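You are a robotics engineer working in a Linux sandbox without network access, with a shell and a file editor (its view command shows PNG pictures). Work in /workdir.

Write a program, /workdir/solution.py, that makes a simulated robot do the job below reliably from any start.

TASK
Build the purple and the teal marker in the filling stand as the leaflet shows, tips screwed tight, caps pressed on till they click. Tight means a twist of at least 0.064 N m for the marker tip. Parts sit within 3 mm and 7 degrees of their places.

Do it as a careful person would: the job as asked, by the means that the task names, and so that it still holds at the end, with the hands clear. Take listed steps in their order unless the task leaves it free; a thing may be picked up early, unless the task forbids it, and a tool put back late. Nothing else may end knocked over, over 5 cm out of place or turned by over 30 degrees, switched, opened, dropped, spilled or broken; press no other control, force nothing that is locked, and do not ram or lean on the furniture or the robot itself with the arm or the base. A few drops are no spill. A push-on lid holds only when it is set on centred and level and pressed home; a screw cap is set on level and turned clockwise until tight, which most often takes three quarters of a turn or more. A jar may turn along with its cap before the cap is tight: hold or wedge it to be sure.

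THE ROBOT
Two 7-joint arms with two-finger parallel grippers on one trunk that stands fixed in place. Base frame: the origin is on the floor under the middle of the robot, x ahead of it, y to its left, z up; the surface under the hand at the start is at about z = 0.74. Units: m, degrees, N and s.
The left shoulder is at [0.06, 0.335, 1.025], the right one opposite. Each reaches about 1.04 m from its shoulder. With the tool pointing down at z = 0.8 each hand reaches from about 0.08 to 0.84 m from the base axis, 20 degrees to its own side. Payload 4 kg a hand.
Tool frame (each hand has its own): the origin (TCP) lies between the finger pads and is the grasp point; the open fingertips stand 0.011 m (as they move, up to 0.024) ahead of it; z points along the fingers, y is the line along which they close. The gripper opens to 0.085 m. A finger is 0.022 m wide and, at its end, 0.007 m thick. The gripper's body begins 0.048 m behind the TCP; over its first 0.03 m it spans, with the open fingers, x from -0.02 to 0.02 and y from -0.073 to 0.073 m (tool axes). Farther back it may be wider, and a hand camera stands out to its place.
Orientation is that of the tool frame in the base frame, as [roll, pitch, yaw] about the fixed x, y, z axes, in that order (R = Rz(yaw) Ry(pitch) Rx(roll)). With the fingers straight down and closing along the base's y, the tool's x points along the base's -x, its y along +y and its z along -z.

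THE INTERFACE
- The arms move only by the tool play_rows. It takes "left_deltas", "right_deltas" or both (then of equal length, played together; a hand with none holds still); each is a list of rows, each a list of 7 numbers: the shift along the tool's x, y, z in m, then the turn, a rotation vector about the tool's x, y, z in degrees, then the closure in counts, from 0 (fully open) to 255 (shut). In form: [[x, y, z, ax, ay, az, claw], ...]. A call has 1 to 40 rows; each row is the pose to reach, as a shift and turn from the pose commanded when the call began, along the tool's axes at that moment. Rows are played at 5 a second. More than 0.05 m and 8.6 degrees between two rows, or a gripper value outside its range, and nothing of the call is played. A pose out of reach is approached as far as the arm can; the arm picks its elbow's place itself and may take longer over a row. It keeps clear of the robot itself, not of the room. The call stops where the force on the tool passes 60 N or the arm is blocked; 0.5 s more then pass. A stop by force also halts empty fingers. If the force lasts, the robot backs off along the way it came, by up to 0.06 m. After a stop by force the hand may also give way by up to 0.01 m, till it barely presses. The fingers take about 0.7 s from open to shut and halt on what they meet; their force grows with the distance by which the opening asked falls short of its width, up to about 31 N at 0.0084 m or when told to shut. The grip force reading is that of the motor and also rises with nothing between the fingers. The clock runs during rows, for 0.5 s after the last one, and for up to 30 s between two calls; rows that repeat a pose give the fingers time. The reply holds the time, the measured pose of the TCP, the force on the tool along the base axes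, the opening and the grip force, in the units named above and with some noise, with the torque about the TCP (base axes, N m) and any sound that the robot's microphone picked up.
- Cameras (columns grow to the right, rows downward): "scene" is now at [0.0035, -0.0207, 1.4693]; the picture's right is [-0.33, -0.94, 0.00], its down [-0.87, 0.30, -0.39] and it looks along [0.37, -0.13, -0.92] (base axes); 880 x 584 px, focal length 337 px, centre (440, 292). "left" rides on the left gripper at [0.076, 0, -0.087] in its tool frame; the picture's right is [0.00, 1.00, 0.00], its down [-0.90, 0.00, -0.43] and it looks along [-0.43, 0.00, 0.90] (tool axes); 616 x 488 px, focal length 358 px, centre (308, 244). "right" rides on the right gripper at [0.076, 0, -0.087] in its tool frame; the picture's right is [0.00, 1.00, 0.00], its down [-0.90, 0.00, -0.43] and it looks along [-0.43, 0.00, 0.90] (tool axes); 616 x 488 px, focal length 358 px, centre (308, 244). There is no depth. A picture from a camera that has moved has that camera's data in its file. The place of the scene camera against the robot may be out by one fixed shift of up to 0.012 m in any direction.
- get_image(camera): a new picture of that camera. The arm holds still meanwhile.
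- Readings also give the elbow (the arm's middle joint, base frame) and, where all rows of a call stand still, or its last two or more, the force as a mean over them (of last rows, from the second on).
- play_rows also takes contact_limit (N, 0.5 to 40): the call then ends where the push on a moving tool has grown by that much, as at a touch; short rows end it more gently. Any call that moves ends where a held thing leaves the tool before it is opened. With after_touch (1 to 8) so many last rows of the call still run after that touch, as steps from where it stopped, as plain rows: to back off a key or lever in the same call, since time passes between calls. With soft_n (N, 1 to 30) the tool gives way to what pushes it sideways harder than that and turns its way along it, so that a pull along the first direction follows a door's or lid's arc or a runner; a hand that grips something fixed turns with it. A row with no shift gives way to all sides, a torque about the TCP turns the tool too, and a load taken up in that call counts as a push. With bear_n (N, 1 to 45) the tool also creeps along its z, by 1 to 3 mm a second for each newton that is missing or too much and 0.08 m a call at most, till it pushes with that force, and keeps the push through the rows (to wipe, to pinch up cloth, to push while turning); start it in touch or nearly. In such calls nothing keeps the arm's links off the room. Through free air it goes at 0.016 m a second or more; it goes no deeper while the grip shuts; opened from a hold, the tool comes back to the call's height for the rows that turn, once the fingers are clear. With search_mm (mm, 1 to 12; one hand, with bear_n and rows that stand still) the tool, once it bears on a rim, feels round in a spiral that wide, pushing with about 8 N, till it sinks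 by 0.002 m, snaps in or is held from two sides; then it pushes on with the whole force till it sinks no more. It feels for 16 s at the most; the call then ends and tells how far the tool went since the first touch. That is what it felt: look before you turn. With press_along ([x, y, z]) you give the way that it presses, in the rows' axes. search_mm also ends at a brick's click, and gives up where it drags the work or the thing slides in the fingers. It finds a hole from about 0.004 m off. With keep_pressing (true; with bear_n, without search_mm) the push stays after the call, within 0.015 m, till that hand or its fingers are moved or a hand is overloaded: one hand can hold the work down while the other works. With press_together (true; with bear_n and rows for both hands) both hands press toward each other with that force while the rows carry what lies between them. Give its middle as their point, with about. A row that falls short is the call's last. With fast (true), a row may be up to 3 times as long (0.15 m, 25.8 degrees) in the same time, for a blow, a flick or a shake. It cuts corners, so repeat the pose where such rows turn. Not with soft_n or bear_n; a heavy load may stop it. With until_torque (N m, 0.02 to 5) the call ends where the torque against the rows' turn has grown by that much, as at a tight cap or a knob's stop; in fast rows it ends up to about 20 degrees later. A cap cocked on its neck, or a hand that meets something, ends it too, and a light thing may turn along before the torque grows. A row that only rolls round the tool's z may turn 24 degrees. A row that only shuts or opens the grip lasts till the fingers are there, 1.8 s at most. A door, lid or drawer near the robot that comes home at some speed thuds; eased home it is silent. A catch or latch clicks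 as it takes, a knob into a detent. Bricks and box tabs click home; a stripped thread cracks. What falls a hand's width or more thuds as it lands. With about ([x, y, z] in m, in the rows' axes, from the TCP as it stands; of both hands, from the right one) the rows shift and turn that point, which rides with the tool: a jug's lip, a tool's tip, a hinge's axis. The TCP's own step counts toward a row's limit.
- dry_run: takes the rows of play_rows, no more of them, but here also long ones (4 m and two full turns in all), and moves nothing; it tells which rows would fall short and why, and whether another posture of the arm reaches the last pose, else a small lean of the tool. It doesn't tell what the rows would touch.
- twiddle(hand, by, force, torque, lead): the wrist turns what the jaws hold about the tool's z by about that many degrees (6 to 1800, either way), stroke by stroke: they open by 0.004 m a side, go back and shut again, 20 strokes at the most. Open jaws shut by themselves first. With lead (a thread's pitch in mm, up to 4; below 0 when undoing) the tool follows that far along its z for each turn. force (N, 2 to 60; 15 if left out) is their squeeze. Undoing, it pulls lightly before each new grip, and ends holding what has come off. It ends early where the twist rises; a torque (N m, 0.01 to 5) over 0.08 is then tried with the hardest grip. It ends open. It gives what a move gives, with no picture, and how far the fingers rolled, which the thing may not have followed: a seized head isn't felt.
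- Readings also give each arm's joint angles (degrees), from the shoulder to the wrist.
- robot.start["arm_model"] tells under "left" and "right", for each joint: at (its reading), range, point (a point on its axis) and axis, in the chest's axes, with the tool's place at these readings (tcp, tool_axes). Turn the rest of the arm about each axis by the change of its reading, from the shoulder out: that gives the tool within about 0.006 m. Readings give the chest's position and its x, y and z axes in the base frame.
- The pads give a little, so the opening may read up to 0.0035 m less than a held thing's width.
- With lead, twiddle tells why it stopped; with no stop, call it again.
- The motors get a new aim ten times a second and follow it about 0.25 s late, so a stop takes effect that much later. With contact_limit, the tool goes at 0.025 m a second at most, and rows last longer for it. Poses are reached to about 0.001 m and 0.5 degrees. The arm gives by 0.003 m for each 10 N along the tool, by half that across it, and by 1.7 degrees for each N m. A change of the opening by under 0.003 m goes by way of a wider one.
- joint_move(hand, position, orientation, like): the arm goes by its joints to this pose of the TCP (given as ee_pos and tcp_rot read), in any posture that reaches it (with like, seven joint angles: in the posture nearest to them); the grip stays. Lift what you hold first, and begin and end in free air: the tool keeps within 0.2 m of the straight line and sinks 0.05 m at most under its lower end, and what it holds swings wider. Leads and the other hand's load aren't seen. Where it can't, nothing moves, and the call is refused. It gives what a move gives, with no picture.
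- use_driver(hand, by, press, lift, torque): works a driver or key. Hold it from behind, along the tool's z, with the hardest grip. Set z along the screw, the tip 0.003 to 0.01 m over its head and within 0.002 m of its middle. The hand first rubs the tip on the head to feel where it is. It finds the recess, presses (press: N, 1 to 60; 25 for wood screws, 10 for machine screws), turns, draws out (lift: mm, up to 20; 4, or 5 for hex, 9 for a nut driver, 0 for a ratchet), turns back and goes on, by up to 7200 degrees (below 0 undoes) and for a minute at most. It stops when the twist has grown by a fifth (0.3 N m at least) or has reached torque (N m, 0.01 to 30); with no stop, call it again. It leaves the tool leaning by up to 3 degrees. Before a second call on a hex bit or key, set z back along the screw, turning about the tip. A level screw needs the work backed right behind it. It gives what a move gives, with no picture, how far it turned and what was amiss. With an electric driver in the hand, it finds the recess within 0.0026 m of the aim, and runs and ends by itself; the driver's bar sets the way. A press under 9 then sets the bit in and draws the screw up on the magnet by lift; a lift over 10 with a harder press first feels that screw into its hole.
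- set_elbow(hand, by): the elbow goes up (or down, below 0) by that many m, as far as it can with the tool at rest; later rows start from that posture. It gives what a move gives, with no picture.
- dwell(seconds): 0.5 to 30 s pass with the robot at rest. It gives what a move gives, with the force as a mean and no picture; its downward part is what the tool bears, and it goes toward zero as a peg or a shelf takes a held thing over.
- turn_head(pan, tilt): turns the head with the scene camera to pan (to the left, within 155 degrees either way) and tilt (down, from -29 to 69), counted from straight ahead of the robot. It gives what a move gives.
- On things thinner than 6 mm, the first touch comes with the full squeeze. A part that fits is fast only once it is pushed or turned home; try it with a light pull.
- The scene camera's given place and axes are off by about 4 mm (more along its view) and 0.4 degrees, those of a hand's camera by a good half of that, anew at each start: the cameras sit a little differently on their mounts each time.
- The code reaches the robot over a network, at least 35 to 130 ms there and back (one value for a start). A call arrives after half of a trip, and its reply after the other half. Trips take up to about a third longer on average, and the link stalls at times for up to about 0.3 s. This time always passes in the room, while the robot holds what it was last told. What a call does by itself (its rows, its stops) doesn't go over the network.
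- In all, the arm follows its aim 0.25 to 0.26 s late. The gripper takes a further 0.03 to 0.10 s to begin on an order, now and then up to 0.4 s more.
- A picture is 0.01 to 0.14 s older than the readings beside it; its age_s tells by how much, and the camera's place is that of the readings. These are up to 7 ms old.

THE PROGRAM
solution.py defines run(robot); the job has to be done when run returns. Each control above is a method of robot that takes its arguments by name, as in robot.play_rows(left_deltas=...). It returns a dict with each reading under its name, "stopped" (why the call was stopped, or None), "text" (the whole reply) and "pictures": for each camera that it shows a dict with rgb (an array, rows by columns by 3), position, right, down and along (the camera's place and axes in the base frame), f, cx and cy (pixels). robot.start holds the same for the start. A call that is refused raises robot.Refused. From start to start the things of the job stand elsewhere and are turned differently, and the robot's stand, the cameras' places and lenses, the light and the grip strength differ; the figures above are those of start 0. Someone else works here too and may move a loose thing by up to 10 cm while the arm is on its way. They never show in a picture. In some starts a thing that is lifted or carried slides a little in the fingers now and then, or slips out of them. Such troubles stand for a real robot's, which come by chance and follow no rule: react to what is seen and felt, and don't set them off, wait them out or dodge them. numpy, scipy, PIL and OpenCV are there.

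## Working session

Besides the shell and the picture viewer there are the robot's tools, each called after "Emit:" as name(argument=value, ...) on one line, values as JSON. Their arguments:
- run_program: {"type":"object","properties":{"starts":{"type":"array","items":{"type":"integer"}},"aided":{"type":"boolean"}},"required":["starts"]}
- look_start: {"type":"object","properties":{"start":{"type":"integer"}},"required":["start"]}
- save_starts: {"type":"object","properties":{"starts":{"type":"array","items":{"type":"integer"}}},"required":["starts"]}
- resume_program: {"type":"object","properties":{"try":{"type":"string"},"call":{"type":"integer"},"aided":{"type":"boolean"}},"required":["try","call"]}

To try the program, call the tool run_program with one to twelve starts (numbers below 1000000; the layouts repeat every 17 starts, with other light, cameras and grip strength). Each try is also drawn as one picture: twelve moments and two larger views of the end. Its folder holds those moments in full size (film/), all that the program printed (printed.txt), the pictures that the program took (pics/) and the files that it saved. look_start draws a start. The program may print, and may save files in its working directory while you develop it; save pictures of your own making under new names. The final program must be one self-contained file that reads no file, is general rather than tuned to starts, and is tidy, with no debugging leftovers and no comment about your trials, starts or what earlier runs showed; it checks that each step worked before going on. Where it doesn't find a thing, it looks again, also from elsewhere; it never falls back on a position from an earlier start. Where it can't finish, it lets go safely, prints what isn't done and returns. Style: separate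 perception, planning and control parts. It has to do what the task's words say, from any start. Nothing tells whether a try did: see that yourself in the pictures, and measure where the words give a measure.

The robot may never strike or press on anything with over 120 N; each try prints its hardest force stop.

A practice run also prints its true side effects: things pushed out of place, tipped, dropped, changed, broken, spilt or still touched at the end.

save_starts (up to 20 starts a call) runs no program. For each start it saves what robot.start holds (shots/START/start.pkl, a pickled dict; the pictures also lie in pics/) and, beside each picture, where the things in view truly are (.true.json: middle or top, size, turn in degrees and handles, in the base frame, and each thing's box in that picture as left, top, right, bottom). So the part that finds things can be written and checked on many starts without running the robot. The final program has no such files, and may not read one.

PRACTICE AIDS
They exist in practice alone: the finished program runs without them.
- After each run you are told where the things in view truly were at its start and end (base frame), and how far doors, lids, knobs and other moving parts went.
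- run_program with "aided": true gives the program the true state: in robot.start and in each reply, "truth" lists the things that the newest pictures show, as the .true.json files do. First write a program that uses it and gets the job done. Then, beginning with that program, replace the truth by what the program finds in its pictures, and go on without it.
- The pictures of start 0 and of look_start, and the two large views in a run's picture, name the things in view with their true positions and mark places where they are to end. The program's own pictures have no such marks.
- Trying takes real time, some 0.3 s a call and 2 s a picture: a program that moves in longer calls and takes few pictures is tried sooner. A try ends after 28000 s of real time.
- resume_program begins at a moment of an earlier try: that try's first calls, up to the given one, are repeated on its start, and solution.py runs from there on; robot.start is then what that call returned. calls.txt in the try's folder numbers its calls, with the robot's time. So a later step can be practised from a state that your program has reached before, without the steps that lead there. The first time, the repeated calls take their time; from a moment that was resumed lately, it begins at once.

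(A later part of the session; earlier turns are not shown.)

```bash
cd /workdir; cat src/41_paths.py src/42_planning.py src/50_arm.py
```

```text
# ======================================================================================
# Planning: what the arms reach, and their ways from pose to pose
# ======================================================================================

SIDE_SIGN = {"left": 1.0, "right": -1.0}
UPPER_ARM, FOREARM = 0.4208, 0.3143
MAX_STRETCH = 0.715
BLOCKED = 100.0            # the cost of what can't be done
MARGINS = ((0.002, BLOCKED), (0.005, 6.0), (0.009, 2.0), (0.014, 0.7))    # and of coming so close


def shoulder(side):
    return np.array([0.06, SIDE_SIGN[side] * 0.335, 1.025])


def wrist(tool):
    return tool[:3, 3] - WRIST_BEHIND_TCP * tool[:3, 2]


def top_elbow(side, tool):
    """Where the elbow is when it stands as high as it can."""
    reach = wrist(tool) - shoulder(side)
    stretch, way = np.linalg.norm(reach), unit(reach)
    along = min((UPPER_ARM ** 2 - FOREARM ** 2 + stretch ** 2) / (2 * stretch), UPPER_ARM - 1e-4)
    return shoulder(side) + along * way + np.sqrt(UPPER_ARM ** 2 - along ** 2) * unit(UP - way * way[2])


@dataclass
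class Posture:
    """How an arm stands at a tool pose when its elbow is up."""
    stretch: float     # from shoulder to wrist
    twist: float       # of the forearm
    bend: float        # of the wrist
    roll: float        # of the hand

    @classmethod
    def at(cls, side, tool):
        reach, elbow = wrist(tool) - shoulder(side), top_elbow(side, tool) - shoulder(side)
        forearm, pointing = unit(reach - elbow), tool[:3, 2]
        hinge = unit(cross(forearm, pointing))
        return cls(np.linalg.norm(reach), angle_about(forearm, unit(cross(elbow, forearm)), hinge),
                   np.degrees(np.arccos(np.clip(forearm @ pointing, -1.0, 1.0))),
                   angle_about(-pointing, hinge, -tool[:3, 1]))

    def cost(self):
        """Zero for an easy posture, about one near a limit."""
        shares = np.array([(self.stretch - 0.67) / (MAX_STRETCH - 0.67), (0.36 - self.stretch) / 0.06,
                           (abs(self.twist) - 60) / 55, (40 - self.bend) / 18, (self.bend - 94) / 18,
                           (abs(self.roll) - 100) / 50])
        return BLOCKED if shares.max() > 1 else np.maximum(shares, 0).sum()


def drawn_in(side, tool):
    """The pose, moved level toward the shoulder as far as it takes to be in reach."""
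    def fits(pose):
        posture = Posture.at(side, pose)
        return posture.stretch <= MAX_STRETCH + 0.005 and posture.bend <= 114

    inward = unit((shoulder(side) - wrist(tool)) * [1, 1, 0])
    for distance in np.arange(0.0, 0.25, 0.005):
        pose = shift(*inward * distance) @ tool
        if fits(pose):
            break
    return pose


def tool_pose(position, yaw, pointing=-UP):
    """The tool pointing a given way. At yaw 0 the camera is on the robot's side of the hand."""
    return placed(swing(-UP, pointing) @ turn(z=yaw) @ POINTING_DOWN, position)


def tool_yaw(tool):
    return heading((swing(tool[:3, 2], -UP) @ tool)[:3, 0] * -1)


def tool_tilt(tool):
    return np.degrees(np.arccos(np.clip(-tool[2, 2], -1.0, 1.0)))


def parking_pose(side):
    return tool_pose([0.27, SIDE_SIGN[side] * 0.33, 1.06], 180)


def other_side(side):
    return "left" if side == "right" else "right"


class Obstacles:
    """What one hand has to keep clear of: the table, the things on it and the parked other hand."""

    def __init__(self, scene, things, side):
        self.table = scene.table
        heights = scene.clutter.copy()
        parked = transform(parking_pose(other_side(side)), lathe((0.11, -0.5), (0.11, 0.0)))
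        solids = [corners for thing in things for corners in thing.solids()]
        for corners in [*solids, parked]:
            under = footprint(corners)
            heights[under] = np.maximum(heights[under], corners[:, 2].max() - scene.table)
        self.floor = max([scene.table + 0.09] + [corners[:, 2].max() for corners in solids]) + 0.02
        widened = [cv2.dilate(heights, disc(round(margin / CELL))) for margin, _ in MARGINS]
        self.maps = [np.where(wide > 0, wide + 0.4 * margin, 0.0)
                     for wide, (margin, _) in zip(widened, MARGINS)]

    def cost(self, tool, points):
        """How close the points (tool frame) come to anything. Only the pads may skim the table."""
        spots = transform(tool, points)
        heights, under = spots[:, 2] - self.table, cell_under(spots)
        body = heights[points[:, 2] < -0.02].min()
        return max([cost * np.any(heights < tops[under]) for tops, (_, cost) in zip(self.maps, MARGINS)]
                   + [cost * (body < margin + 0.004) for margin, cost in MARGINS])

    def above(self, side, tool, points):
        """The pose, raised as far as it takes to be over everything."""
        lowest = transform(tool, points)[:, 2].min()
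        for height in max(self.floor - lowest, 0.0) + np.arange(0.0, 0.13, 0.03):
            pose = drawn_in(side, raised(tool, height))
            if not self.cost(pose, points):
                break
        return pose


def straight(start, goal, step=0.03, angle=8.0):
    """Evenly spaced poses after the start, up to the goal."""
    distance, rotation = gap(start, goal)
    count = int(max(np.ceil(distance / step), np.ceil(rotation / angle), 1))
    return [blend(start, goal, (i + 1) / count) for i in range(count)]


def sweep(side, start, goal, points, floor, yaw_change, upright, inward):
    """Poses from over the start to over the goal that keep the points (tool frame) over the floor
    height. On the way the tool may stand more upright and swerve inward, toward the shoulder."""
    count = int(max(np.linalg.norm(goal[:2, 3] - start[:2, 3]) / 0.04, abs(yaw_change) / 7,
                    (tool_tilt(start) + tool_tilt(goal)) / 8)) + 1
    poses = []
    for share in np.linspace(0, 1, count + 1):
        midway = np.sqrt(4 * share * (1 - share))
        position = (1 - share) * start[:3, 3] + share * goal[:3, 3]
        position += inward * midway * unit((shoulder(side) - position) * [1, 1, 0])
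        pointing = unit((1 - share) * start[:3, 2] + share * goal[:3, 2] - upright * midway ** 2 * UP)
        poses.append(tool_pose(position, tool_yaw(start) + share * yaw_change, pointing))
    height = floor - min((points @ pose[2, :3]).min() for pose in poses)
    return [drawn_in(side, raised(pose, max(height - pose[2, 3], 0.0))) for pose in poses]


def wrist_follows(side, poses, roll):
    """Whether the arm can go through the poses, beginning with the hand at this roll."""
    postures = [Posture.at(side, pose) for pose in poses]
    rolls = np.unwrap([posture.roll for posture in postures], period=360)
    rolls += 360 * np.round((roll - rolls[0]) / 360)
    return (abs(rolls[-1]) < 175 and np.abs(rolls).max() < max(175, abs(rolls[0]) + 5)
            and all(posture.bend > 12 and abs(posture.twist) < 140 and posture.stretch > 0.27
                    for posture in postures[1:]))


def route(side, start, roll, goal, points, obstacles):
    """The clearest way up from the start, over everything, and down to the goal. None if the arm
    has no way there."""
    short = wrap(tool_yaw(goal) - tool_yaw(start))
    best, least = None, np.inf
    for extra, inward, upright, yaw_change in itertools.product(
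            (0.0, 0.06), (0.0, 0.08), (0.0, 1.0), (short, short - np.copysign(360, short))):
        poses = sweep(side, start, goal, points, obstacles.floor + extra, yaw_change, upright, inward)
        if wrist_follows(side, poses, roll):
            costs = [obstacles.cost(pose, points) for pose in poses]
            if sum(costs) < least:
                best, least = [*poses, goal], sum(costs)
            if not any(costs[1:-1]):
                break
    return best


def camera_over(side, spot, yaw, table):
    """The tool pose from which its camera looks straight down on a spot of the table."""
    tool = turn(z=yaw) @ swing(transform(POINTING_DOWN, CAMERA_AXIS), -UP) @ POINTING_DOWN
    return drawn_in(side, placed(tool, [*spot, table + 0.40] - transform(tool, CAMERA_IN_TOOL)))


def camera_toward(side, point, roll, distance, lean=(0.0, 0.0)):
    """The tool pose, at about this roll, from which its camera looks at a point. The lean makes
    the tool point away from the shoulder and to the left of that."""
    away = heading(point - shoulder(side))
    tool = tool_pose(np.zeros(3), away - 180 + roll, unit(transform(turn(z=away), [*lean, -1.0])))
    in_tool = CAMERA_IN_TOOL + distance * CAMERA_AXIS
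    return drawn_in(side, placed(tool, point - transform(tool, in_tool)))


# Where the camera looks down on the table: x, y and the yaw of the left hand (the right mirrors it).
SURVEY_SPOTS = ((0.45, -0.10, 90), (0.58, 0.14, 90), (0.62, 0.06, 180),
                (0.62, -0.24, 180), (0.40, -0.22, 180), (0.40, 0.08, 180))
FURTHER_SPOTS = ((0.33, -0.30, 180), (0.33, -0.05, 180), (0.45, 0.16, 120),
                 (0.68, 0.22, 150), (0.70, -0.08, 210), (0.55, -0.30, 220))
# From where it looks at the stand to learn how it sits on its mount: roll, distance and lean.
CALIBRATION_VIEWS = ((-100, 0.25, (0.1, -0.6)), (-35, 0.25, (0.1, 0.6)),
                     (35, 0.25, (0.1, -0.6)), (100, 0.25, (0.1, 0.6)))


# ======================================================================================
# Planning: how a part is taken and where it is set
# ======================================================================================

LEANS = (0, 12, 24, 35, 45, 55, 70, 90, 110, 135, 180)    # of the tool against the part's axis
MAX_LEAN = 55              # with more, a part has to be laid down and taken anew
MAX_TAKING_TILT = 46
PLAY = 0.016               # how much wider than a part the fingers open
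NARROW_PLAY = 0.007        # and where there is little room
FLOOR_GAP = 0.002          # between the fingertips and what a part lies on
APPROACH = 0.11            # how far over a part the hand stops to look
STAGING_COST = 5.0
HAND_CHANGE_COST = 1.5


@dataclass(frozen=True, eq=False)
class Move:
    """A place where a hand takes or leaves a part."""
    cost: float = np.inf
    side: str = None
    tool: np.ndarray = None
    part: Part = None          # as it rests there
    spin: float = None         # about the marker's axis, if the part goes into the marker
    play: float = PLAY


def cheapest(moves):
    return min(moves, key=lambda move: move.cost, default=Move())


def grip(kind, lean, lying, offset=0.0):
    """The tool's pose in the frame of a part that it takes at a lean."""
    sine, cosine = np.sin(np.radians(lean)), np.cos(np.radians(lean))
    reach = fingertip_reach(kind.width)
    direct = abs(lean) <= MAX_LEAN
    along = (kind.front + reach * cosine + PAD_HALF_WIDTH * abs(sine) if direct
             else kind.waist + offset + 0.018 * cosine)
    across = (reach * abs(sine) / 2 if direct and not lying else
              reach * abs(sine) + PAD_HALF_WIDTH * abs(cosine) - kind.width / 2 + FLOOR_GAP)
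    return shift(x=np.sign(lean) * across, z=along) @ turn(y=lean) @ POINTING_DOWN


def grips(kind, lying, direct):
    """The grips to choose from, each with a cost of its own."""
    for lean in sorted({wrap(sign * lean) for lean in LEANS for sign in (1, -1)}, key=abs):
        if abs(lean) <= MAX_LEAN:
            yield grip(kind, lean, lying), 0.5 * (lying and lean < 0)
        elif not direct:
            for offset in (0.0, -0.022, 0.022) if lying and kind.length > 0.08 else (0.0,):
                yield grip(kind, lean, lying, offset), 40 * abs(offset)


def setting_pose(held, target, guard):
    """The tool pose that brings a held part to a target pose, or as near as the fingertips can
    while they stay over the guard height."""
    tool = target @ inverse(held.pose)
    lowest = transform(tool, fingertips(held.kind.width))[:, 2].min()
    return raised(tool, max(guard - lowest, 0.0))


def seating_pose(held, stand, spin):
    """The tool pose that sets a held part into its marker, and the part as it comes to rest."""
    kind = held.kind
    target = raised(stand.seat(*held.key).pose, kind.landing - kind.seat) @ turn(z=spin)
    return setting_pose(held, target, stand.pose[2, 3] + kind.guard), held.at(target)


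def free_spots(obstacles, count=2):
    """The roomiest spots of the table within easy reach."""
    room = cv2.distanceTransform((obstacles.maps[0] == 0).view(np.uint8), cv2.DIST_L2, 5) * CELL
    spots = lattice((0.36, 0.56), (-0.26, 0.10), (obstacles.table,) * 2, 0.02)
    merits = np.minimum(room[cell_under(spots)], 0.11) - 0.05 * np.linalg.norm(
        spots[:, :2] - (0.46, -0.12), axis=1)
    for _ in range(count):
        best = spots[np.argmax(merits)]
        merits[np.linalg.norm(spots - best, axis=1) < 0.08] = -1
        if room[cell_under(best)] > 0.05:
            yield best


class Planner:
    """Plans the way of one part into its marker, by way of the table if no grip serves for both
    taking and setting it."""

    def __init__(self, scene, key, busy_side):
        self.scene, self.key, self.busy_side = scene, key, busy_side
        self.kind, self.colour = key
        things = scene.things(without=key)
        without_marker = [scene.stand.with_marker(self.colour, []), *things[1:]]
        self.obstacles = {side: Obstacles(scene, things, side) for side in SIDE_SIGN}
        self.seat_obstacles = {side: Obstacles(scene, without_marker, side) for side in SIDE_SIGN}
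        self.points = {play: hand_points(self.kind.width + play) for play in (PLAY, NARROW_PLAY)}
        self.onward_costs = {}

    def cost(self, side, tool, obstacles, rise=APPROACH, play=PLAY):
        """What it costs a hand to come down to a pose and to leave it again."""
        strain = max(Posture.at(side, pose).cost() for pose in (tool, raised(tool, rise)))
        return strain if strain >= BLOCKED else strain + obstacles[side].cost(tool, self.points[play])

    def seating(self, side, held):
        """The best way to set a held part into its marker."""
        def move(spin):
            tool, part = seating_pose(held, self.scene.stand, spin)
            if tool_tilt(tool) > MAX_LEAN + 12:
                return Move()
            rise = max(self.kind.mouth - self.kind.landing + 0.035, 0.06)
            return Move(self.cost(side, tool, self.seat_obstacles, rise), side, tool, part, spin)

        return cheapest(map(move, self.kind.spins))

    def rests(self):
        """Ways to leave the part on the table."""
        for spot, way in itertools.product(free_spots(self.obstacles["right"]), range(0, 180, 45)):
            for part in resting_parts(self.kind, self.colour, spot[2], way):
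                if part.lying() or (way == 0 and self.kind is not CARTRIDGE):
                    yield part.at(shift(*(spot - part.middle())[:2]) @ part.pose)

    @cached_property
    def stages(self):
        """The ways to leave the part on the table, with the cost of going on from there."""
        return [(part, self.best_grip(part, direct=True).cost + part.lying())
                for part in self.rests()]

    def laying(self, side, held, stages):
        """The best way to set a held part on the table."""
        def moves():
            for part, cost in stages:
                for spin in (0, 180) if part.lying() else self.kind.spins:
                    target = part.pose @ turn(z=spin)
                    tool = setting_pose(held, target, self.scene.table + FLOOR_GAP / 2)
                    fall = (tool @ held.pose - target)[2, 3]
                    if tool_tilt(tool) < MAX_LEAN + 12 and fall < 0.02 and cost < BLOCKED:
                        yield Move(cost + 500 * fall + self.cost(side, tool, self.obstacles),
                                   side, tool, held.at(target))

        return cheapest(moves())

    def onward(self, side, held, direct=False):
        """The best thing to do with a held part."""
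        move = self.seating(side, held)
        if direct or move.cost < STAGING_COST:
            return move
        return cheapest([move, self.laying(
            side, held, [(part, cost + STAGING_COST) for part, cost in self.stages])])

    def taking(self, part):
        """The best way to take a resting part."""
        move = self.best_grip(part, direct=True)
        return move if move.cost < STAGING_COST else self.best_grip(part, direct=False)

    def best_grip(self, part, direct):
        best, lying = Move(), part.lying()
        for side, (hold, own_cost), spin, play in itertools.product(
                SIDE_SIGN, grips(self.kind, lying, direct), (0, 180) if lying else self.kind.spins,
                (PLAY, NARROW_PLAY)):
            resting = part.at(part.pose @ turn(z=spin))
            tool = resting.pose @ hold
            cost = (own_cost + HAND_CHANGE_COST * (side != self.busy_side) + 2.5 * (play != PLAY)
                    + (tool_tilt(tool) / 40) ** 2)
            if tool_tilt(tool) > MAX_TAKING_TILT or cost >= best.cost:
                continue
            cost += self.cost(side, tool, self.obstacles, play=play)
            if cost < min(best.cost, BLOCKED):
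                case = (side, hold.tobytes(), direct)
                if case not in self.onward_costs:
                    self.onward_costs[case] = self.onward(side, part.at(inverse(hold)), direct).cost
                best = cheapest([best, Move(cost + self.onward_costs[case], side, tool, resting,
                                            play=play)])
        return best

    def from_above(self, part, hold, turning=False):
        """The best upright tool pose on a part in its marker; a turning hand needs room all round."""
        def moves():
            for side in SIDE_SIGN:
                tools = [part.pose @ turn(z=spin) @ hold for spin in ANY_SPIN]
                room = max(self.seat_obstacles[side].cost(tool, self.points[PLAY]) for tool in tools)
                for tool in tools:
                    yield Move(self.cost(side, tool, self.seat_obstacles, 0.04) + turning * room
                               + HAND_CHANGE_COST * (side != self.busy_side)
                               + abs(Posture.at(side, tool).roll) / 300, side, tool, part)

        return cheapest(moves())


# ======================================================================================
# Control: one arm
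# ======================================================================================

TOUCH = 4.0                # N: the push at which a gentle move ends
TIGHT_TORQUE = 0.12        # N m, with a good margin over what the tip needs


class Trouble(Exception):
    """A step did not go as planned."""


class Arm:
    """Moves one hand to poses in the base frame and takes its pictures."""

    def __init__(self, robot, side):
        self.robot, self.side = robot, side
        self.claw = 0.0
        self.load = None       # the part between the fingers, with its pose in the tool frame
        self.snaps = 0         # how often something has been heard to snap home
        self.read(robot.start)
        self.camera = Camera(robot.start["pictures"][side], self.pose)

    def read(self, reply):
        self.pose = shift(*reply[f"{self.side}_ee_pos"])
        self.pose[:3, :3] = Rotation.from_euler(
            "xyz", reply[f"{self.side}_tcp_rot"], degrees=True).as_matrix()
        self.opening = reply[f"{self.side}_opening"]
        self.elbow = np.array(reply[f"{self.side}_elbow"])
        self.roll = -SIDE_SIGN[self.side] * reply[f"{self.side}_joint angles"][6]
        self.snaps += "snap" in str(reply.get("heard"))
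        return reply

    def look(self):
        picture = self.robot.get_image(camera=self.side)["pictures"][self.side]
        return View(picture, self.camera, self.pose, self.opening, self.load)

    def points(self):
        """Points all over the hand and its load, in the tool frame."""
        points = hand_points(max(self.opening, FULL_OPENING * (1 - self.claw / 255)))
        return np.vstack([points, self.load.corners()]) if self.load else points

    def holds(self, kind):
        return -0.0045 < self.opening - kind.width < 0.003

    def play(self, poses, **options):
        """Plays one call from the measured pose, and sees whether the load is still there."""
        steps = [inverse(self.pose) @ pose for pose in poses]
        rows = [[*step[:3, 3].tolist(), *turn_vector(step).tolist(), self.claw] for step in steps]
        reply = self.read(self.robot.play_rows(**{f"{self.side}_deltas": rows}, **options))
        if self.load and (reply["stopped"] or not self.holds(self.load.kind)):
            self.read(self.robot.dwell(seconds=0.5))
            if not self.holds(self.load.kind):
                self.load = None
                raise Trouble("it slipped out of the fingers")
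        return reply

    def keep_elbow_up(self):
        """The elbow wanders as the hand rolls; it must not swing out into the room."""
        top = top_elbow(self.side, self.pose)
        outward = SIDE_SIGN[self.side] * (self.elbow - shoulder(self.side))[1] > 0.03
        if np.linalg.norm(self.elbow - top) > (0.04 if outward else 0.10):
            self.read(self.robot.set_elbow(hand=self.side, by=float(top[2] - self.elbow[2] + 0.01)))

    def follow(self, poses):
        """Goes through the poses in free air, with a pause for the elbow in long turns."""
        dense, last = [], self.pose
        for pose in poses:
            dense += straight(last, pose, 0.04, 7.5)
            last = pose
        while dense:
            dense[:1] = straight(self.pose, dense[0], 0.045, 8.2)
            count = 1
            while count < min(len(dense), 39) and gap(self.pose, dense[count])[1] < 100:
                count += 1
            leg, dense = dense[:count], dense[count:]
            reply = self.play(leg if dense else leg + leg[-1:])
            distance, angle = gap(self.pose, leg[-1])
            if reply["stopped"] or distance > 0.02 or angle > 6:
                raise Trouble(f"the {self.side} arm stopped short ({reply['stopped']})")
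            if len(leg) > 3:
                self.keep_elbow_up()

    def settle(self, goal, tolerance=0.0005):
        """Goes to a pose nearby as exactly as the joints allow."""
        for _ in range(4):
            distance, angle = gap(self.pose, goal)
            if distance < tolerance and angle < 0.6:
                break
            self.follow([goal])

    def creep(self, goal, step=0.003, limit=TOUCH):
        """Goes slowly toward a pose until it touches something. Returns the reply."""
        poses = straight(self.pose, goal, max(step, gap(self.pose, goal)[0] / 38))
        return self.play([*poses, goal], contact_limit=limit)

    def rise(self, height):
        """Goes straight up, slowly at first."""
        start = straight(self.pose, raised(self.pose, min(height, 0.03)), 0.006)
        self.follow([*start, drawn_in(self.side, raised(self.pose, height))])

    def bear_down(self, force, **options):
        """Pushes straight down on what the load touches. Returns the reply."""
        down = (-UP @ self.pose[:3, :3]).tolist()
        return self.play([self.pose] * 8, bear_n=force, press_along=down, **options)

    def set_opening(self, opening):
        """Sets the opening for the next move."""
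        self.claw = float(np.clip(255 * (1 - opening / FULL_OPENING), 0, 255))

    def grasp(self, part):
        self.set_opening(0.0)
        self.play([self.pose] * 3)
        if not self.holds(part.kind):
            raise Trouble("the fingers did not close on it")
        self.load = between_pads(part.at(inverse(self.pose) @ part.pose))

    def release(self, kind):
        self.load = None
        self.set_opening(kind.width + PLAY - 0.002)
        self.play([self.pose] * 3)

    def twiddle(self, angle):
        """Screws what stands between the fingers in (or out, below 0). Returns whether it went tight."""
        reply = self.read(self.robot.twiddle(hand=self.side, by=float(angle), torque=TIGHT_TORQUE,
                                             lead=float(np.copysign(1000 * THREAD_PITCH, angle))))
        self.set_opening(self.opening)
        return "torque asked for" in (reply["stopped"] or ""), abs(reply["fingers rolled"])
```

```bash
cd /workdir; cat src/60_job.py; cat dev/rec.py dev/hooks.py; cat work/build.sh work/lg.sh work/lib.py work/replay.py work/ed.py
```

```text
# ======================================================================================
# Control: the job
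# ======================================================================================

MAX_TROUBLES = 7           # for one part
MAX_STEPS = 24
HEIGHT_TOLERANCE = 0.002


class Job:
    def __init__(self, robot):
        self.robot = robot
        self.arms = {side: Arm(robot, side) for side in SIDE_SIGN}
        self.arm = self.arms["left"]
        self.scene = Scene(NOMINAL_TABLE, np.full(GRID, 0.15, np.float32), None, {})
        self.surveyed = False      # whether the scene can be trusted
        self.watchful = True       # whether any change in view calls for a new survey
        self.fast = set()          # the tips that went tight and the caps that were pressed home
        self.finished = set()

    # ---- moving about ----

    def obstacles(self):
        return Obstacles(self.scene, self.scene.things(), self.arm.side)

    def travel(self, goal):
        arm = self.arm
        poses = route(arm.side, arm.pose, arm.roll, goal, arm.points(), self.obstacles())
        if poses is None:
            raise Trouble(f"the {arm.side} arm has no way there")
        arm.follow(poses)

    def look_from(self, pose):
        arm = self.arm
        if not arm.load:
            arm.set_opening(FULL_OPENING)
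        self.travel(self.obstacles().above(arm.side, pose, arm.points()))
        return arm.look()

    def use(self, side):
        """Parks the one hand to work with the other."""
        if side != self.arm.side:
            self.travel(parking_pose(self.arm.side))
            self.arm = self.arms[side]
        if self.scene.stand and not self.arm.camera.calibrated:
            self.calibrate_camera([])
        return self.arm

    # ---- looking ----

    def look_down(self, spots):
        side = self.arm.side
        return [self.look_from(camera_over(side, (x, y), SIDE_SIGN[side] * yaw, self.scene.table))
                for x, y, yaw in spots]

    def calibrate_camera(self, views):
        scene, arm = self.scene, self.arm
        views = views + [self.look_from(camera_toward(arm.side, scene.stand.middle(), *place))
                         for place in CALIBRATION_VIEWS]
        known_height = any(other.camera.calibrated for other in self.arms.values())
        stand = calibrate(arm.camera, scene.stand, views, scene.loose.values(), known_height)
        if not arm.camera.calibrated:
            raise Trouble("the stand is not where it was")
        scene.stand, scene.table = stand, stand.pose[2, 3] - STAND_SIZE[2]

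    def survey(self, needed):
        """Finds the stand, the loose parts and the clutter. Looks further if it misses the stand
        or the needed part."""
        scene, arm = self.scene, self.arm
        built = scene.stand.built if scene.stand else ()
        at_hand = {part.key for part in (*built, arm.load) if part}
        wanted = [key for key in itertools.product(BUILD_ORDER, COLOURS) if key not in at_hand]
        views = []
        for spots in (SURVEY_SPOTS, FURTHER_SPOTS):
            views += self.look_down(spots)
            stand = find_stand(views, scene.table, built)
            if stand:
                scene.stand = stand
                if not arm.camera.calibrated:
                    scene.clutter = map_clutter(views, scene.table, scene.things())
                    self.calibrate_camera(views)
                floors = [scene.table, scene.table + STAND_SIZE[2]]
                scene.loose = find_parts(wanted, views, floors, [scene.stand])
                scene.clutter = map_clutter(views, scene.table, scene.things())
                if needed in scene.loose or needed in at_hand:
                    self.surveyed = True
                    return
        raise Trouble("it is not to be seen" if stand else "the stand is not to be seen")

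    def watch(self, view, near):
        """Checks that the things are still where they were. One doubt for each part is followed up."""
        if self.watchful and scene_changed(self.scene, view, near):
            self.watchful = False
            raise Trouble("something has been moved")

    def check_load(self, view):
        """Sees how the part sits in the fingers. Returns whether it has slid by much."""
        held = track_held(view)
        if held is None:
            raise Trouble("it is not to be seen in the fingers")
        distance, angle = gap(self.arm.load.pose, held.pose)
        self.arm.load = view.load = held
        return distance > 0.004 or angle > 4

    def check_marker(self, colour, views):
        stand, fit = fit_marker(self.scene.stand, colour, views, self.scene.loose.values())
        if not fit.good():
            raise Trouble("the stand is not where it was")
        self.scene.stand = stand

    def inspect(self, key):
        """Looks at the top part of a marker from two sides. Returns how far it stands over its seat."""
        (kind, colour), scene, arm = key, self.scene, self.arm
        top = scene.stand.marker(colour)[-1]
        rolls = (45, -45) if arm.roll > 0 else (-45, 45)
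        views = [self.look_from(camera_toward(arm.side, top.middle(), roll, 0.20)) for roll in rolls]
        stand = measure_top(scene.stand, colour, views, scene.loose.values())
        if stand is None:
            if not any(is_missing(scene.stand.with_marker(colour, []), colour, view, ()) for view in views):
                scene.stand = scene.stand.with_marker(colour, scene.stand.marker(colour)[:-1])
            raise Trouble("it is not on its marker")
        scene.stand = stand
        return stand.height_of(stand.marker(colour)[-1]) - kind.seat

    # ---- taking and setting ----

    def take(self, move):
        arm, scene, part = self.use(move.side), self.scene, move.part
        hold = inverse(part.pose) @ move.tool
        views = []

        def look_again():
            views.append(arm.look())
            found = track_resting(part, views, scene.things(without=part.key))
            if found is None:
                raise Trouble("it is not where it was")
            scene.loose[part.key] = found
            return found

        arm.set_opening(part.kind.width + move.play)
        self.travel(raised(move.tool, APPROACH))
        part = look_again()
        self.watch(views[0], part.middle())
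        tool = part.pose @ hold
        lowest = transform(tool, fingertips(arm.opening))[:, 2].min()
        arm.settle(raised(tool, min(part.corners()[:, 2].max() - lowest + 0.012, APPROACH)),
                   tolerance=move.play / 7)
        if arm.creep(raised(tool, 0.002), step=0.005)["stopped"]:
            raise Trouble("the fingers met something on the way down")
        part = look_again()
        arm.settle(part.pose @ hold, tolerance=0.0008)
        arm.grasp(part)
        del scene.loose[part.key]
        arm.rise(0.04)

    def lay(self, move):
        """Sets the held part on the table, to take it with another grip."""
        arm, scene = self.arm, self.scene
        self.travel(raised(move.tool, APPROACH))
        view = arm.look()
        if self.check_load(view):
            return
        self.watch(view, move.part.middle())
        tool = setting_pose(arm.load, move.part.pose, scene.table + FLOOR_GAP / 2)
        arm.follow([raised(tool, 0.02)])
        arm.creep(tool, step=0.002)
        if arm.pose[2, 3] > tool[2, 3] + 0.005:
            raise Trouble("it met something on the way down")
        arm.release(move.part.kind)
        scene.loose[move.part.key] = move.part
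        arm.rise(0.06)

    def seat(self, move):
        """Sets the held part into its marker."""
        arm, scene = self.arm, self.scene
        kind, colour = move.part.key

        def over(height):
            """The tool pose with the part's foot at a height over the stand's top."""
            part = seating_pose(arm.load, scene.stand, move.spin)[1]
            return raised(part.pose @ inverse(arm.load.pose), height - kind.landing)

        top = max(corners[:, 2].max() for corners in
                  scene.stand.with_marker(other_colour(colour), []).solids()) - scene.stand.pose[2, 3]
        self.travel(over(top + 0.03))
        for height in (top + 0.01, kind.mouth + 0.003):
            view = arm.look()
            if self.check_load(view):
                return
            self.check_marker(colour, [view])
            self.watch(view, move.part.middle())
            arm.settle(over(height), tolerance=0.001 if height > top else 0.0005)
        snaps = arm.snaps
        self.insert(seating_pose(arm.load, scene.stand, move.spin)[0], kind)
        if kind is CAP and arm.snaps > snaps:
            self.fast.add(move.part.key)
        arm.release(kind)
        part = seating_pose(move.part.at(np.eye(4)), scene.stand, move.spin)[1]
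        scene.stand = scene.stand.with_marker(colour, [*scene.stand.marker(colour), part])
        arm.rise(0.06)

    def insert(self, goal, kind):
        """Lowers the held part to the goal. If it meets the rim, it feels for the way in."""
        arm = self.arm

        def short():
            return arm.pose[2, 3] - goal[2, 3] > HEIGHT_TOLERANCE

        arm.creep(goal)
        if kind is CAP:
            arm.bear_down(12)
        if short():
            arm.bear_down(6, search_mm=4)
        if short():
            arm.creep(raised(arm.pose, goal[2, 3] - arm.pose[2, 3]))
        if short():
            raise Trouble("it does not go in")

    # ---- fastening ----

    def screw(self, key, planner):
        """Screws a tip that has been set on until it is tight."""
        scene, colour = self.scene, key[1]
        hold = grip(TIP, 0, False)
        move = planner.from_above(scene.stand.marker(colour)[-1], hold, turning=True)
        arm = self.come_over(move, TIP.width + 0.010, 0.05)
        tip = scene.stand.marker(colour)[-1]
        tool = placed(move.tool, (tip.pose @ hold)[:3, 3])
        arm.settle(raised(tool, 0.028), tolerance=0.0015)
        if arm.creep(tool, step=0.005)["stopped"]:
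            raise Trouble("the fingers met something on the way down")
        arm.settle(tool)
        left = 360 * ((scene.stand.height_of(tip) - TIP.seat) / THREAD_PITCH + 1)
        tight = False
        while left > 30 and not tight:
            tight, rolled = arm.twiddle(left)
            left -= max(rolled, 90)
        if tight:
            self.fast.add(key)
        arm.release(TIP)
        arm.rise(0.06)

    def press(self, key, planner):
        """Presses a part home with the shut fingers."""
        (kind, colour), scene = key, self.scene
        hold = shift(z=kind.length + fingertip_reach(0.0)) @ POINTING_DOWN
        move = planner.from_above(scene.stand.marker(colour)[-1], hold)
        arm = self.come_over(move, 0.0, 0.04)
        tool = placed(move.tool, (scene.stand.seat(*key).pose @ hold)[:3, 3])
        arm.settle(raised(tool, move.tool[2, 3] - tool[2, 3] + 0.006))
        arm.creep(tool)
        if kind is CAP:
            arm.bear_down(18)
            self.fast.add(key)
        arm.rise(0.05)

    def come_over(self, move, opening, height):
        """Brings an empty hand over a marker and sees exactly where that stands."""
        if move.cost >= BLOCKED:
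            raise Trouble("no hand can get at it from above")
        arm = self.use(move.side)
        arm.set_opening(opening)
        self.travel(drawn_in(arm.side, raised(move.tool, height)))
        self.check_marker(move.part.colour, [arm.look()])
        return arm

    # ---- the job ----

    def advance(self, key):
        """Does the next step for one part."""
        if not self.surveyed or not self.knows(key):
            self.survey(key)
        kind, arm = key[0], self.arm
        planner = Planner(self.scene, key, arm.side)
        if any(part.key == key for part in self.scene.stand.built):
            if kind is TIP:
                self.screw(key, planner)
            if self.inspect(key) < HEIGHT_TOLERANCE and (key in self.fast or kind in (BARREL, CARTRIDGE)):
                self.finished.add(key)
            elif kind is not TIP:
                self.press(key, Planner(self.scene, key, self.arm.side))
            return
        move = planner.onward(arm.side, arm.load) if arm.load else planner.taking(self.scene.loose[key])
        if move.cost >= BLOCKED:
            raise Trouble("there is no room for the hand")
        if not arm.load:
            self.take(move)
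        elif move.spin is None:
            self.lay(move)
        else:
            self.seat(move)

    def knows(self, key):
        parts = [*self.scene.loose.values(), *self.scene.stand.built, self.arm.load]
        return any(part and part.key == key for part in parts)

    def back_off(self):
        """Gets the hand clear after some trouble."""
        arm = self.arm
        with suppress(Trouble, self.robot.Refused):
            if not arm.load:
                arm.set_opening(min(arm.opening + 0.012, FULL_OPENING))
                arm.play([arm.pose] * 2)
            arm.rise(0.07)

    def fit_part(self, key):
        troubles = 0
        self.watchful = True
        for _ in range(MAX_STEPS):
            try:
                self.advance(key)
            except (Trouble, self.robot.Refused) as trouble:
                print(f"{key[1]} {key[0].name}: {trouble}")
                troubles += 1
                self.surveyed = False
                self.back_off()
            if key in self.finished or troubles >= MAX_TROUBLES:
                break
        if self.arm.load:
            self.let_go()

    def let_go(self):
        """Leaves the held part on a free spot of the table."""
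        arm = self.arm
        for _ in range(3):
            with suppress(Trouble, self.robot.Refused):
                if arm.load:
                    planner = Planner(self.scene, arm.load.key, arm.side)
                    move = planner.laying(arm.side, arm.load, [(part, 0) for part in planner.rests()])
                    if move.cost < BLOCKED:
                        self.lay(move)

    def difficulty(self, key):
        part = self.scene.loose.get(key)
        return Planner(self.scene, key, self.arm.side).taking(part).cost if part else BLOCKED

    def build(self):
        """Takes the leaflet's steps in order. In each, the part that is easier to get at comes first."""
        with suppress(Trouble, self.robot.Refused):
            self.use("right")
            self.survey((BARREL, COLOURS[0]))
        colours = COLOURS
        for kind in BUILD_ORDER:
            for colour in sorted(colours, key=lambda colour: self.difficulty((kind, colour))):
                self.fit_part((kind, colour))
            colours = [colour for colour in colours if (kind, colour) in self.finished]
        with suppress(Trouble, self.robot.Refused):
            self.travel(parking_pose(self.arm.side))


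def run(robot):
    job = Job(robot)
    job.build()
    missing = [f"{colour} {kind.name}" for kind in BUILD_ORDER for colour in COLOURS
               if (kind, colour) not in job.finished]
    print(f"Not done: {', '.join(missing)}." if missing else "Both markers are built.")


# ---- development only ----
import pickle as _pk, time as _tm, traceback as _tb, builtins as _bi
np.set_printoptions(precision=4, suppress=True, linewidth=200)
_out = open('log.txt', 'w')
def dbg(*a): _bi.print(*a, file=_out, flush=True)
def print(*a): dbg('>>>', *a); _bi.print(*a)
class _Rec:
    def __init__(s, robot):
        s._r = robot; s.start = robot.start; s.Refused = robot.Refused; s.log = [('start', {}, s._slim(robot.start))]; s.last = robot.start; s.truth = {}; s.side = 'right'; globals()['REC'] = s
    def _slim(s, r):
        r = dict(r); r['pictures'] = {c: {k: v for k, v in p.items() if k != 'rgb'} for c, p in r.get('pictures', {}).items()}; return r
    def __getattr__(s, name):
        f = getattr(s._r, name)
        def call(**k):
            r = f(**k); s.log.append((name, k, s._slim(r)))
            if 'time' in r: s.last = r
            if name == 'get_image': s.truth = r.get('truth', [])
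            extra = [l for l in r['text'].split('\n') if not l.startswith(('left_', 'right_', 'time', 'chest', 'head pan', 'left joints allow', 'right joints allow'))]
            side = s.side = s.side if name == 'dwell' else 'left' if 'left_deltas' in k or k.get('hand') == 'left' or k.get('camera') == 'left' else 'right'
            if name not in ('get_image', 'dry_run'):
                dbg('  #%d %s t=%s' % (len(s.log) - 1, name, r.get('time')), side[0], len(k.get(side + '_deltas', [])), {a: b for a, b in k.items() if 'deltas' not in a} or '', r[side + '_ee_pos'], r[side + '_tcp_rot'], 'F', r[side + '_contact_force'], 'w', r[side + '_opening'], 'J', [round(j) for j in r[side + '_joint angles']], 'E', [round(j, 2) for j in r[side + '_elbow']], r['stopped'] or '', extra or '')
            elif name == 'dry_run':
                if 'every row' not in r['text']: dbg('  #%d dry' % (len(s.log) - 1), r['text'][:300])
            else: dbg('  #%d picture' % (len(s.log) - 1), k['camera'])
            return r
        return call
    def save(s): _pk.dump(s.log, open('log.pkl', 'wb'))
_run = run
def run(robot):
    r = _Rec(robot)
    try: _run(r)
    except Exception: print(_tb.format_exc())
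    finally: r.save()


# ---- development only: log what perception and planning decide ----
def _mm(v): return (np.asarray(v) * 1e3).round(1)
def _wrap(owner, name, show):
    f = getattr(owner, name) if not isinstance(owner, dict) else owner[name]
    def g(*a, **k):
        t = _tm.process_time(); r = f(*a, **k)
        try: dbg('* %s (%.1fs)' % (name, _tm.process_time() - t), show(r, *a, **k))
        except Exception as e: dbg('* %s hook error %r' % (name, e))
        return r
    if isinstance(owner, dict): owner[name] = g
    else: setattr(owner, name, g)
def _mv(m):
    if m.tool is None: return 'none'
    h = inverse(m.tool) @ m.part.pose
    return 'cost %.1f %s %s tool %s yaw %.0f tilt %.0f lean %.0f spin %s lying %s %s' % (m.cost, m.side, m.part, _mm(m.tool[:3, 3]), tool_yaw(m.tool), tool_tilt(m.tool), np.degrees(np.arctan2(h[0, 2], -h[2, 2])), m.spin, m.part.lying(), {k: round(float(v), 2) for k, v in vars(Posture.at(m.side, m.tool)).items()})
def _pre(name, show):
    f = getattr(Job, name)
    def g(self, *a, **k):
        dbg('== %s' % name, show(*a, **k)); return f(self, *a, **k)
    setattr(Job, name, g)
for _n in ('take', 'lay', 'seat'): _pre(_n, _mv)
_pre('come_over', lambda m, *a: _mv(m))
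for _n in ('survey', 'screw', 'press', 'inspect'): _pre(_n, lambda k, *a: k[1] + ' ' + k[0].name)
_G = globals()
_NAMES={'barrel':'marker barrel','cartridge':'ink cartridge','tip':'marker tip','cap':'marker cap'}
def _true(p, R=np.eye(3)):
    T = [t for t in REC.truth if t['name'] == _NAMES[p.kind.name]]
    if not T: return ''
    t = min(T, key=lambda t: np.linalg.norm(np.array(t['centre']) - p.middle()))
    return 'TRUE-EST %s tilt %s/%.0f' % (_mm((np.array(t['centre']) - p.middle()) @ R), t['tilt'], np.degrees(np.arccos(np.clip(p.pose[2, 2], -1, 1))))
_wrap(_G, 'find_stand', lambda r, *a: r and (_mm(r.middle()), round(heading(r.pose[:3, 0]), 1)))
_wrap(_G, 'calibrate', lambda r, c, *a: (c.calibrated, _mm(r.middle()), _mm(c.mount[:3, 3]), round(c.edge_bias, 2)))
_wrap(_G, 'find_parts', lambda r, *a: ' | '.join('%s %s%s' % (p, _mm(p.middle()), ' lying %.0f' % heading(p.pose[:3, 2]) if p.lying() else '') for p in r.values()))
_wrap(_G, 'track_resting', lambda r, p, *a: r and (_mm(r.middle()), 'moved', _mm(r.middle() - p.middle()), round(gap(r.pose, p.pose)[1], 1), _true(r)))
_wrap(_G, 'track_held', lambda r, v, *a: r and ('foot', _mm(r.pose[:3, 3]), 'moved', _mm(r.pose[:3, 3] - v.load.pose[:3, 3]), turn_vector(r.pose @ inverse(v.load.pose)).round(1), np.round(np.hstack(track_held.info), 2), _true(r.at(v.tool @ r.pose), v.tool[:3, :3])))
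_wrap(_G, 'fit_marker', lambda r, s, c, *a, **k: (_mm(r[0].middle() - s.middle()), round(gap(r[0].pose, s.pose)[1], 2), 'seat', _mm(r[0].seat(CAP, c).pose[:2, 3]), r[1].matched, r[1].expected))
_wrap(_G, 'measure_top', lambda r, s, c, *a: r and ('over seat', _mm(r.height_of(r.marker(c)[-1]) - r.marker(c)[-1].kind.seat), _true(r.marker(c)[-1])))
MAX_TROUBLES = 4
_f0 = Job.insert
def _ins(self, goal, kind):
    dbg('-- insert goal', _mm(goal[:3, 3]), 'off', _mm(self.arm.pose[:3, 3] - goal[:3, 3]))
    try: return _f0(self, goal, kind)
    finally: dbg('-- inserted off', _mm(self.arm.pose[:3, 3] - goal[:3, 3]))
Job.insert = _ins
#!/bin/bash
# build.sh [dev files...]: no arguments gives the final program
cd /workdir && cat src/*.py "$@" > solution.py && python -m py_compile solution.py && wc -l solution.py
#!/bin/bash
# lg.sh run [from] [to] [width]: compact log
sed -E "s/play_rows //; s/np.float64//g; s/array//g; s/\{'stretch.*//; s/ +/ /g; s/; the commanded pose is now the measured one//g" /workdir/runs/$1/log.txt | grep -v picture | sed -n "${2:-1},${3:-9999}p" | cut -c1-${4:-200}
import glob as _g
exec(''.join(open(f).read() for f in sorted(_g.glob('/workdir/src/[1-4]*.py'))))
from data import *
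np.set_printoptions(precision=3,suppress=True,linewidth=170)
def tool_of(r,side):
    T=shift(*r[side+'_ee_pos']); T[:3,:3]=Rotation.from_euler('xyz',r[side+'_tcp_rot'],degrees=True).as_matrix(); return T
def views_of(log):
    cams={s:Camera(log[0][2]['pictures'][s],tool_of(log[0][2],s)) for s in ('left','right')}; V=[]; last=None
    for i,(n,k,r) in enumerate(log):
        if 'right_ee_pos' in r: last=r
        for s in ('left','right'):
            if s in r['pictures'] and 'rgb' in r['pictures'][s]:
                v=View(r['pictures'][s],cams[s],tool_of(last,s),last[s+'_opening']); v.side=s; v.call=i; V.append(v)
    return cams,V
def draw(v,things,sc=1.0,crop=None,fingers=False,edges=None):
    im=(255*np.clip(v.rgb[:,:,::-1]/255,0,1)**0.6).astype(np.uint8).copy()
    if fingers: im[v.fingers,2]=120
    o=np.zeros(2)
    if crop is not None:
        c,h=crop; sc=sc/(2*h); o=np.array(c)-h; n=int(round(2*h*sc))
        im=cv2.warpAffine(im,np.array([[sc,0,-o[0]*sc],[0,sc,-o[1]*sc]]),(n,n),flags=cv2.INTER_CUBIC)
    else: im=cv2.warpAffine(im,np.array([[sc,0,0],[0,sc,0.]]),tuple((v.size*sc).astype(int)),flags=cv2.INTER_CUBIC)
    for p in silhouettes(v,things): cv2.polylines(im,[np.clip((p.polygon-o)*sc*16,-1e6,1e6).astype(np.int32)],True,(0,255,255),1,cv2.LINE_AA,4)
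    if edges:
        for g in edges.groups:
            for p in (g[2]-o)*sc: cv2.circle(im,tuple(int(round(u)) for u in p),1,(0,0,255),-1)
    return im
def sheet(tiles,cols,name='/workdir/work/a.png'):
    tiles=list(tiles)
    while len(tiles)%cols: tiles.append(tiles[0]*0)
    cv2.imwrite(name,np.vstack([np.hstack(tiles[i:i+cols]) for i in range(0,len(tiles),cols)]))
NAMES={'barrel':'marker barrel','cartridge':'ink cartridge','tip':'marker tip','cap':'marker cap'}
def caught(run,name):
    "-> list of (call, args, result) rebuilt with the current source"
    log=load_run(f'/workdir/runs/{run}'); K={k.name:k for k in BUILD_ORDER}
    def un(o):
        if isinstance(o,list): return [un(x) for x in o]
        if not isinstance(o,tuple): return o
        if o[0]=='Kind': return K[o[1]]
        if o[0]=='Part': return Part(K[o[1]],o[2],o[3],tuple(o[4]))
        if o[0]=='Stand': return Stand(o[1],tuple(un(o[2])))
        if o[0]=='Scene': return Scene(o[1],o[2],un(o[3]),{p.key:p for p in un(o[4])})
        c=Camera.__new__(Camera); c.mount,c.gains,c.edge_bias=o[5:8]; c.calibrated=True
        v=View(list(log[o[1]][2]['pictures'].values())[0],c,o[2],o[3],un(o[4])); v.call=o[1]; return v
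    return [(i,un(a),un(r)) for n,i,a,r in pickle.load(open(f'/workdir/runs/{run}/caught.pkl','rb')) if n==name]
def mm(v): return (np.asarray(v)*1e3).round(1)
"""Replays a logged run through that run's own solution.py, catching the arguments of chosen functions."""
import pickle,os,re,sys,io,contextlib
from data import load_run
class Done(BaseException): pass
class Fake:
    class Refused(Exception): pass
    def __init__(s,log): s.log=log; s.i=0; s.start=log[0][2]
    def __getattr__(s,name):
        def call(**k):
            s.i+=1
            if s.i>=len(s.log) or s.log[s.i][0]!=name: print('replay ends at',s.i,name); raise Done
            return s.log[s.i][2]
        return call
def replay(run,names):
    src=open(f'/workdir/runs/{run}/solution.py').read()
    mt=re.search(r'\nMAX_TROUBLES = (\d+)\n',src.split('# ---- development only')[-1])
    G={'__name__':'__main__'}; exec(src.split('# ---- development only')[0],G)
    if mt: G['MAX_TROUBLES']=int(mt.group(1))
    log=load_run(f'/workdir/runs/{run}'); R=Fake(log); got=[]
    def dump(o):
        n=type(o).__name__
        if n=='View': return ('View',R.views[id(o)],o.tool,o.opening,dump(o.load),o.camera.mount.copy(),o.camera.gains,o.camera.edge_bias)
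        if n=='Part': return ('Part',o.kind.name,o.colour,o.pose,o.bare)
        if n=='Kind': return ('Kind',o.name)
        if n=='Stand': return ('Stand',o.pose,dump(list(o.built)))
        if n=='Scene': return ('Scene',o.table,o.clutter,dump(o.stand),dump(list(o.loose.values())))
        if n in('list','tuple','dict_values'): return [dump(x) for x in o]
        if n=='dict': return [dump(x) for x in o.values()]
        if n in('Fit','Camera'): return None
        return o
    R.views={}; keep=[]; l0=G['Arm'].look
    def look(self): v=l0(self); R.views[id(v)]=R.i; keep.append(v); return v
    G['Arm'].look=look
    for n in names:
        def mk(n,f):
            def g(*a,**k):
                d=dump(a); r=f(*a,**k); got.append((n,R.i,d,dump(r))); return r
            return g
        G[n]=mk(n,G[n])
    try: G['run'](R)
    except Done: pass
    pickle.dump(got,open(f'/workdir/runs/{run}/caught.pkl','wb'))
if __name__=='__main__':
    for r in sys.argv[1:]: replay(r,['track_held','track_resting','fit_marker','measure_top','find_parts','find_stand','map_clutter','scene_changed'])
def sub(f,a,b,cnt=1):
    f='/workdir/'+f; s=open(f).read(); assert a in s,(f,a); open(f,'w').write(s.replace(a,b,cnt))
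def between(f,a,b,new):
    f='/workdir/'+f; s=open(f).read(); i=s.index(a); j=s.index(b,i) if b else len(s); open(f,'w').write(s[:i]+new+s[j:])
```

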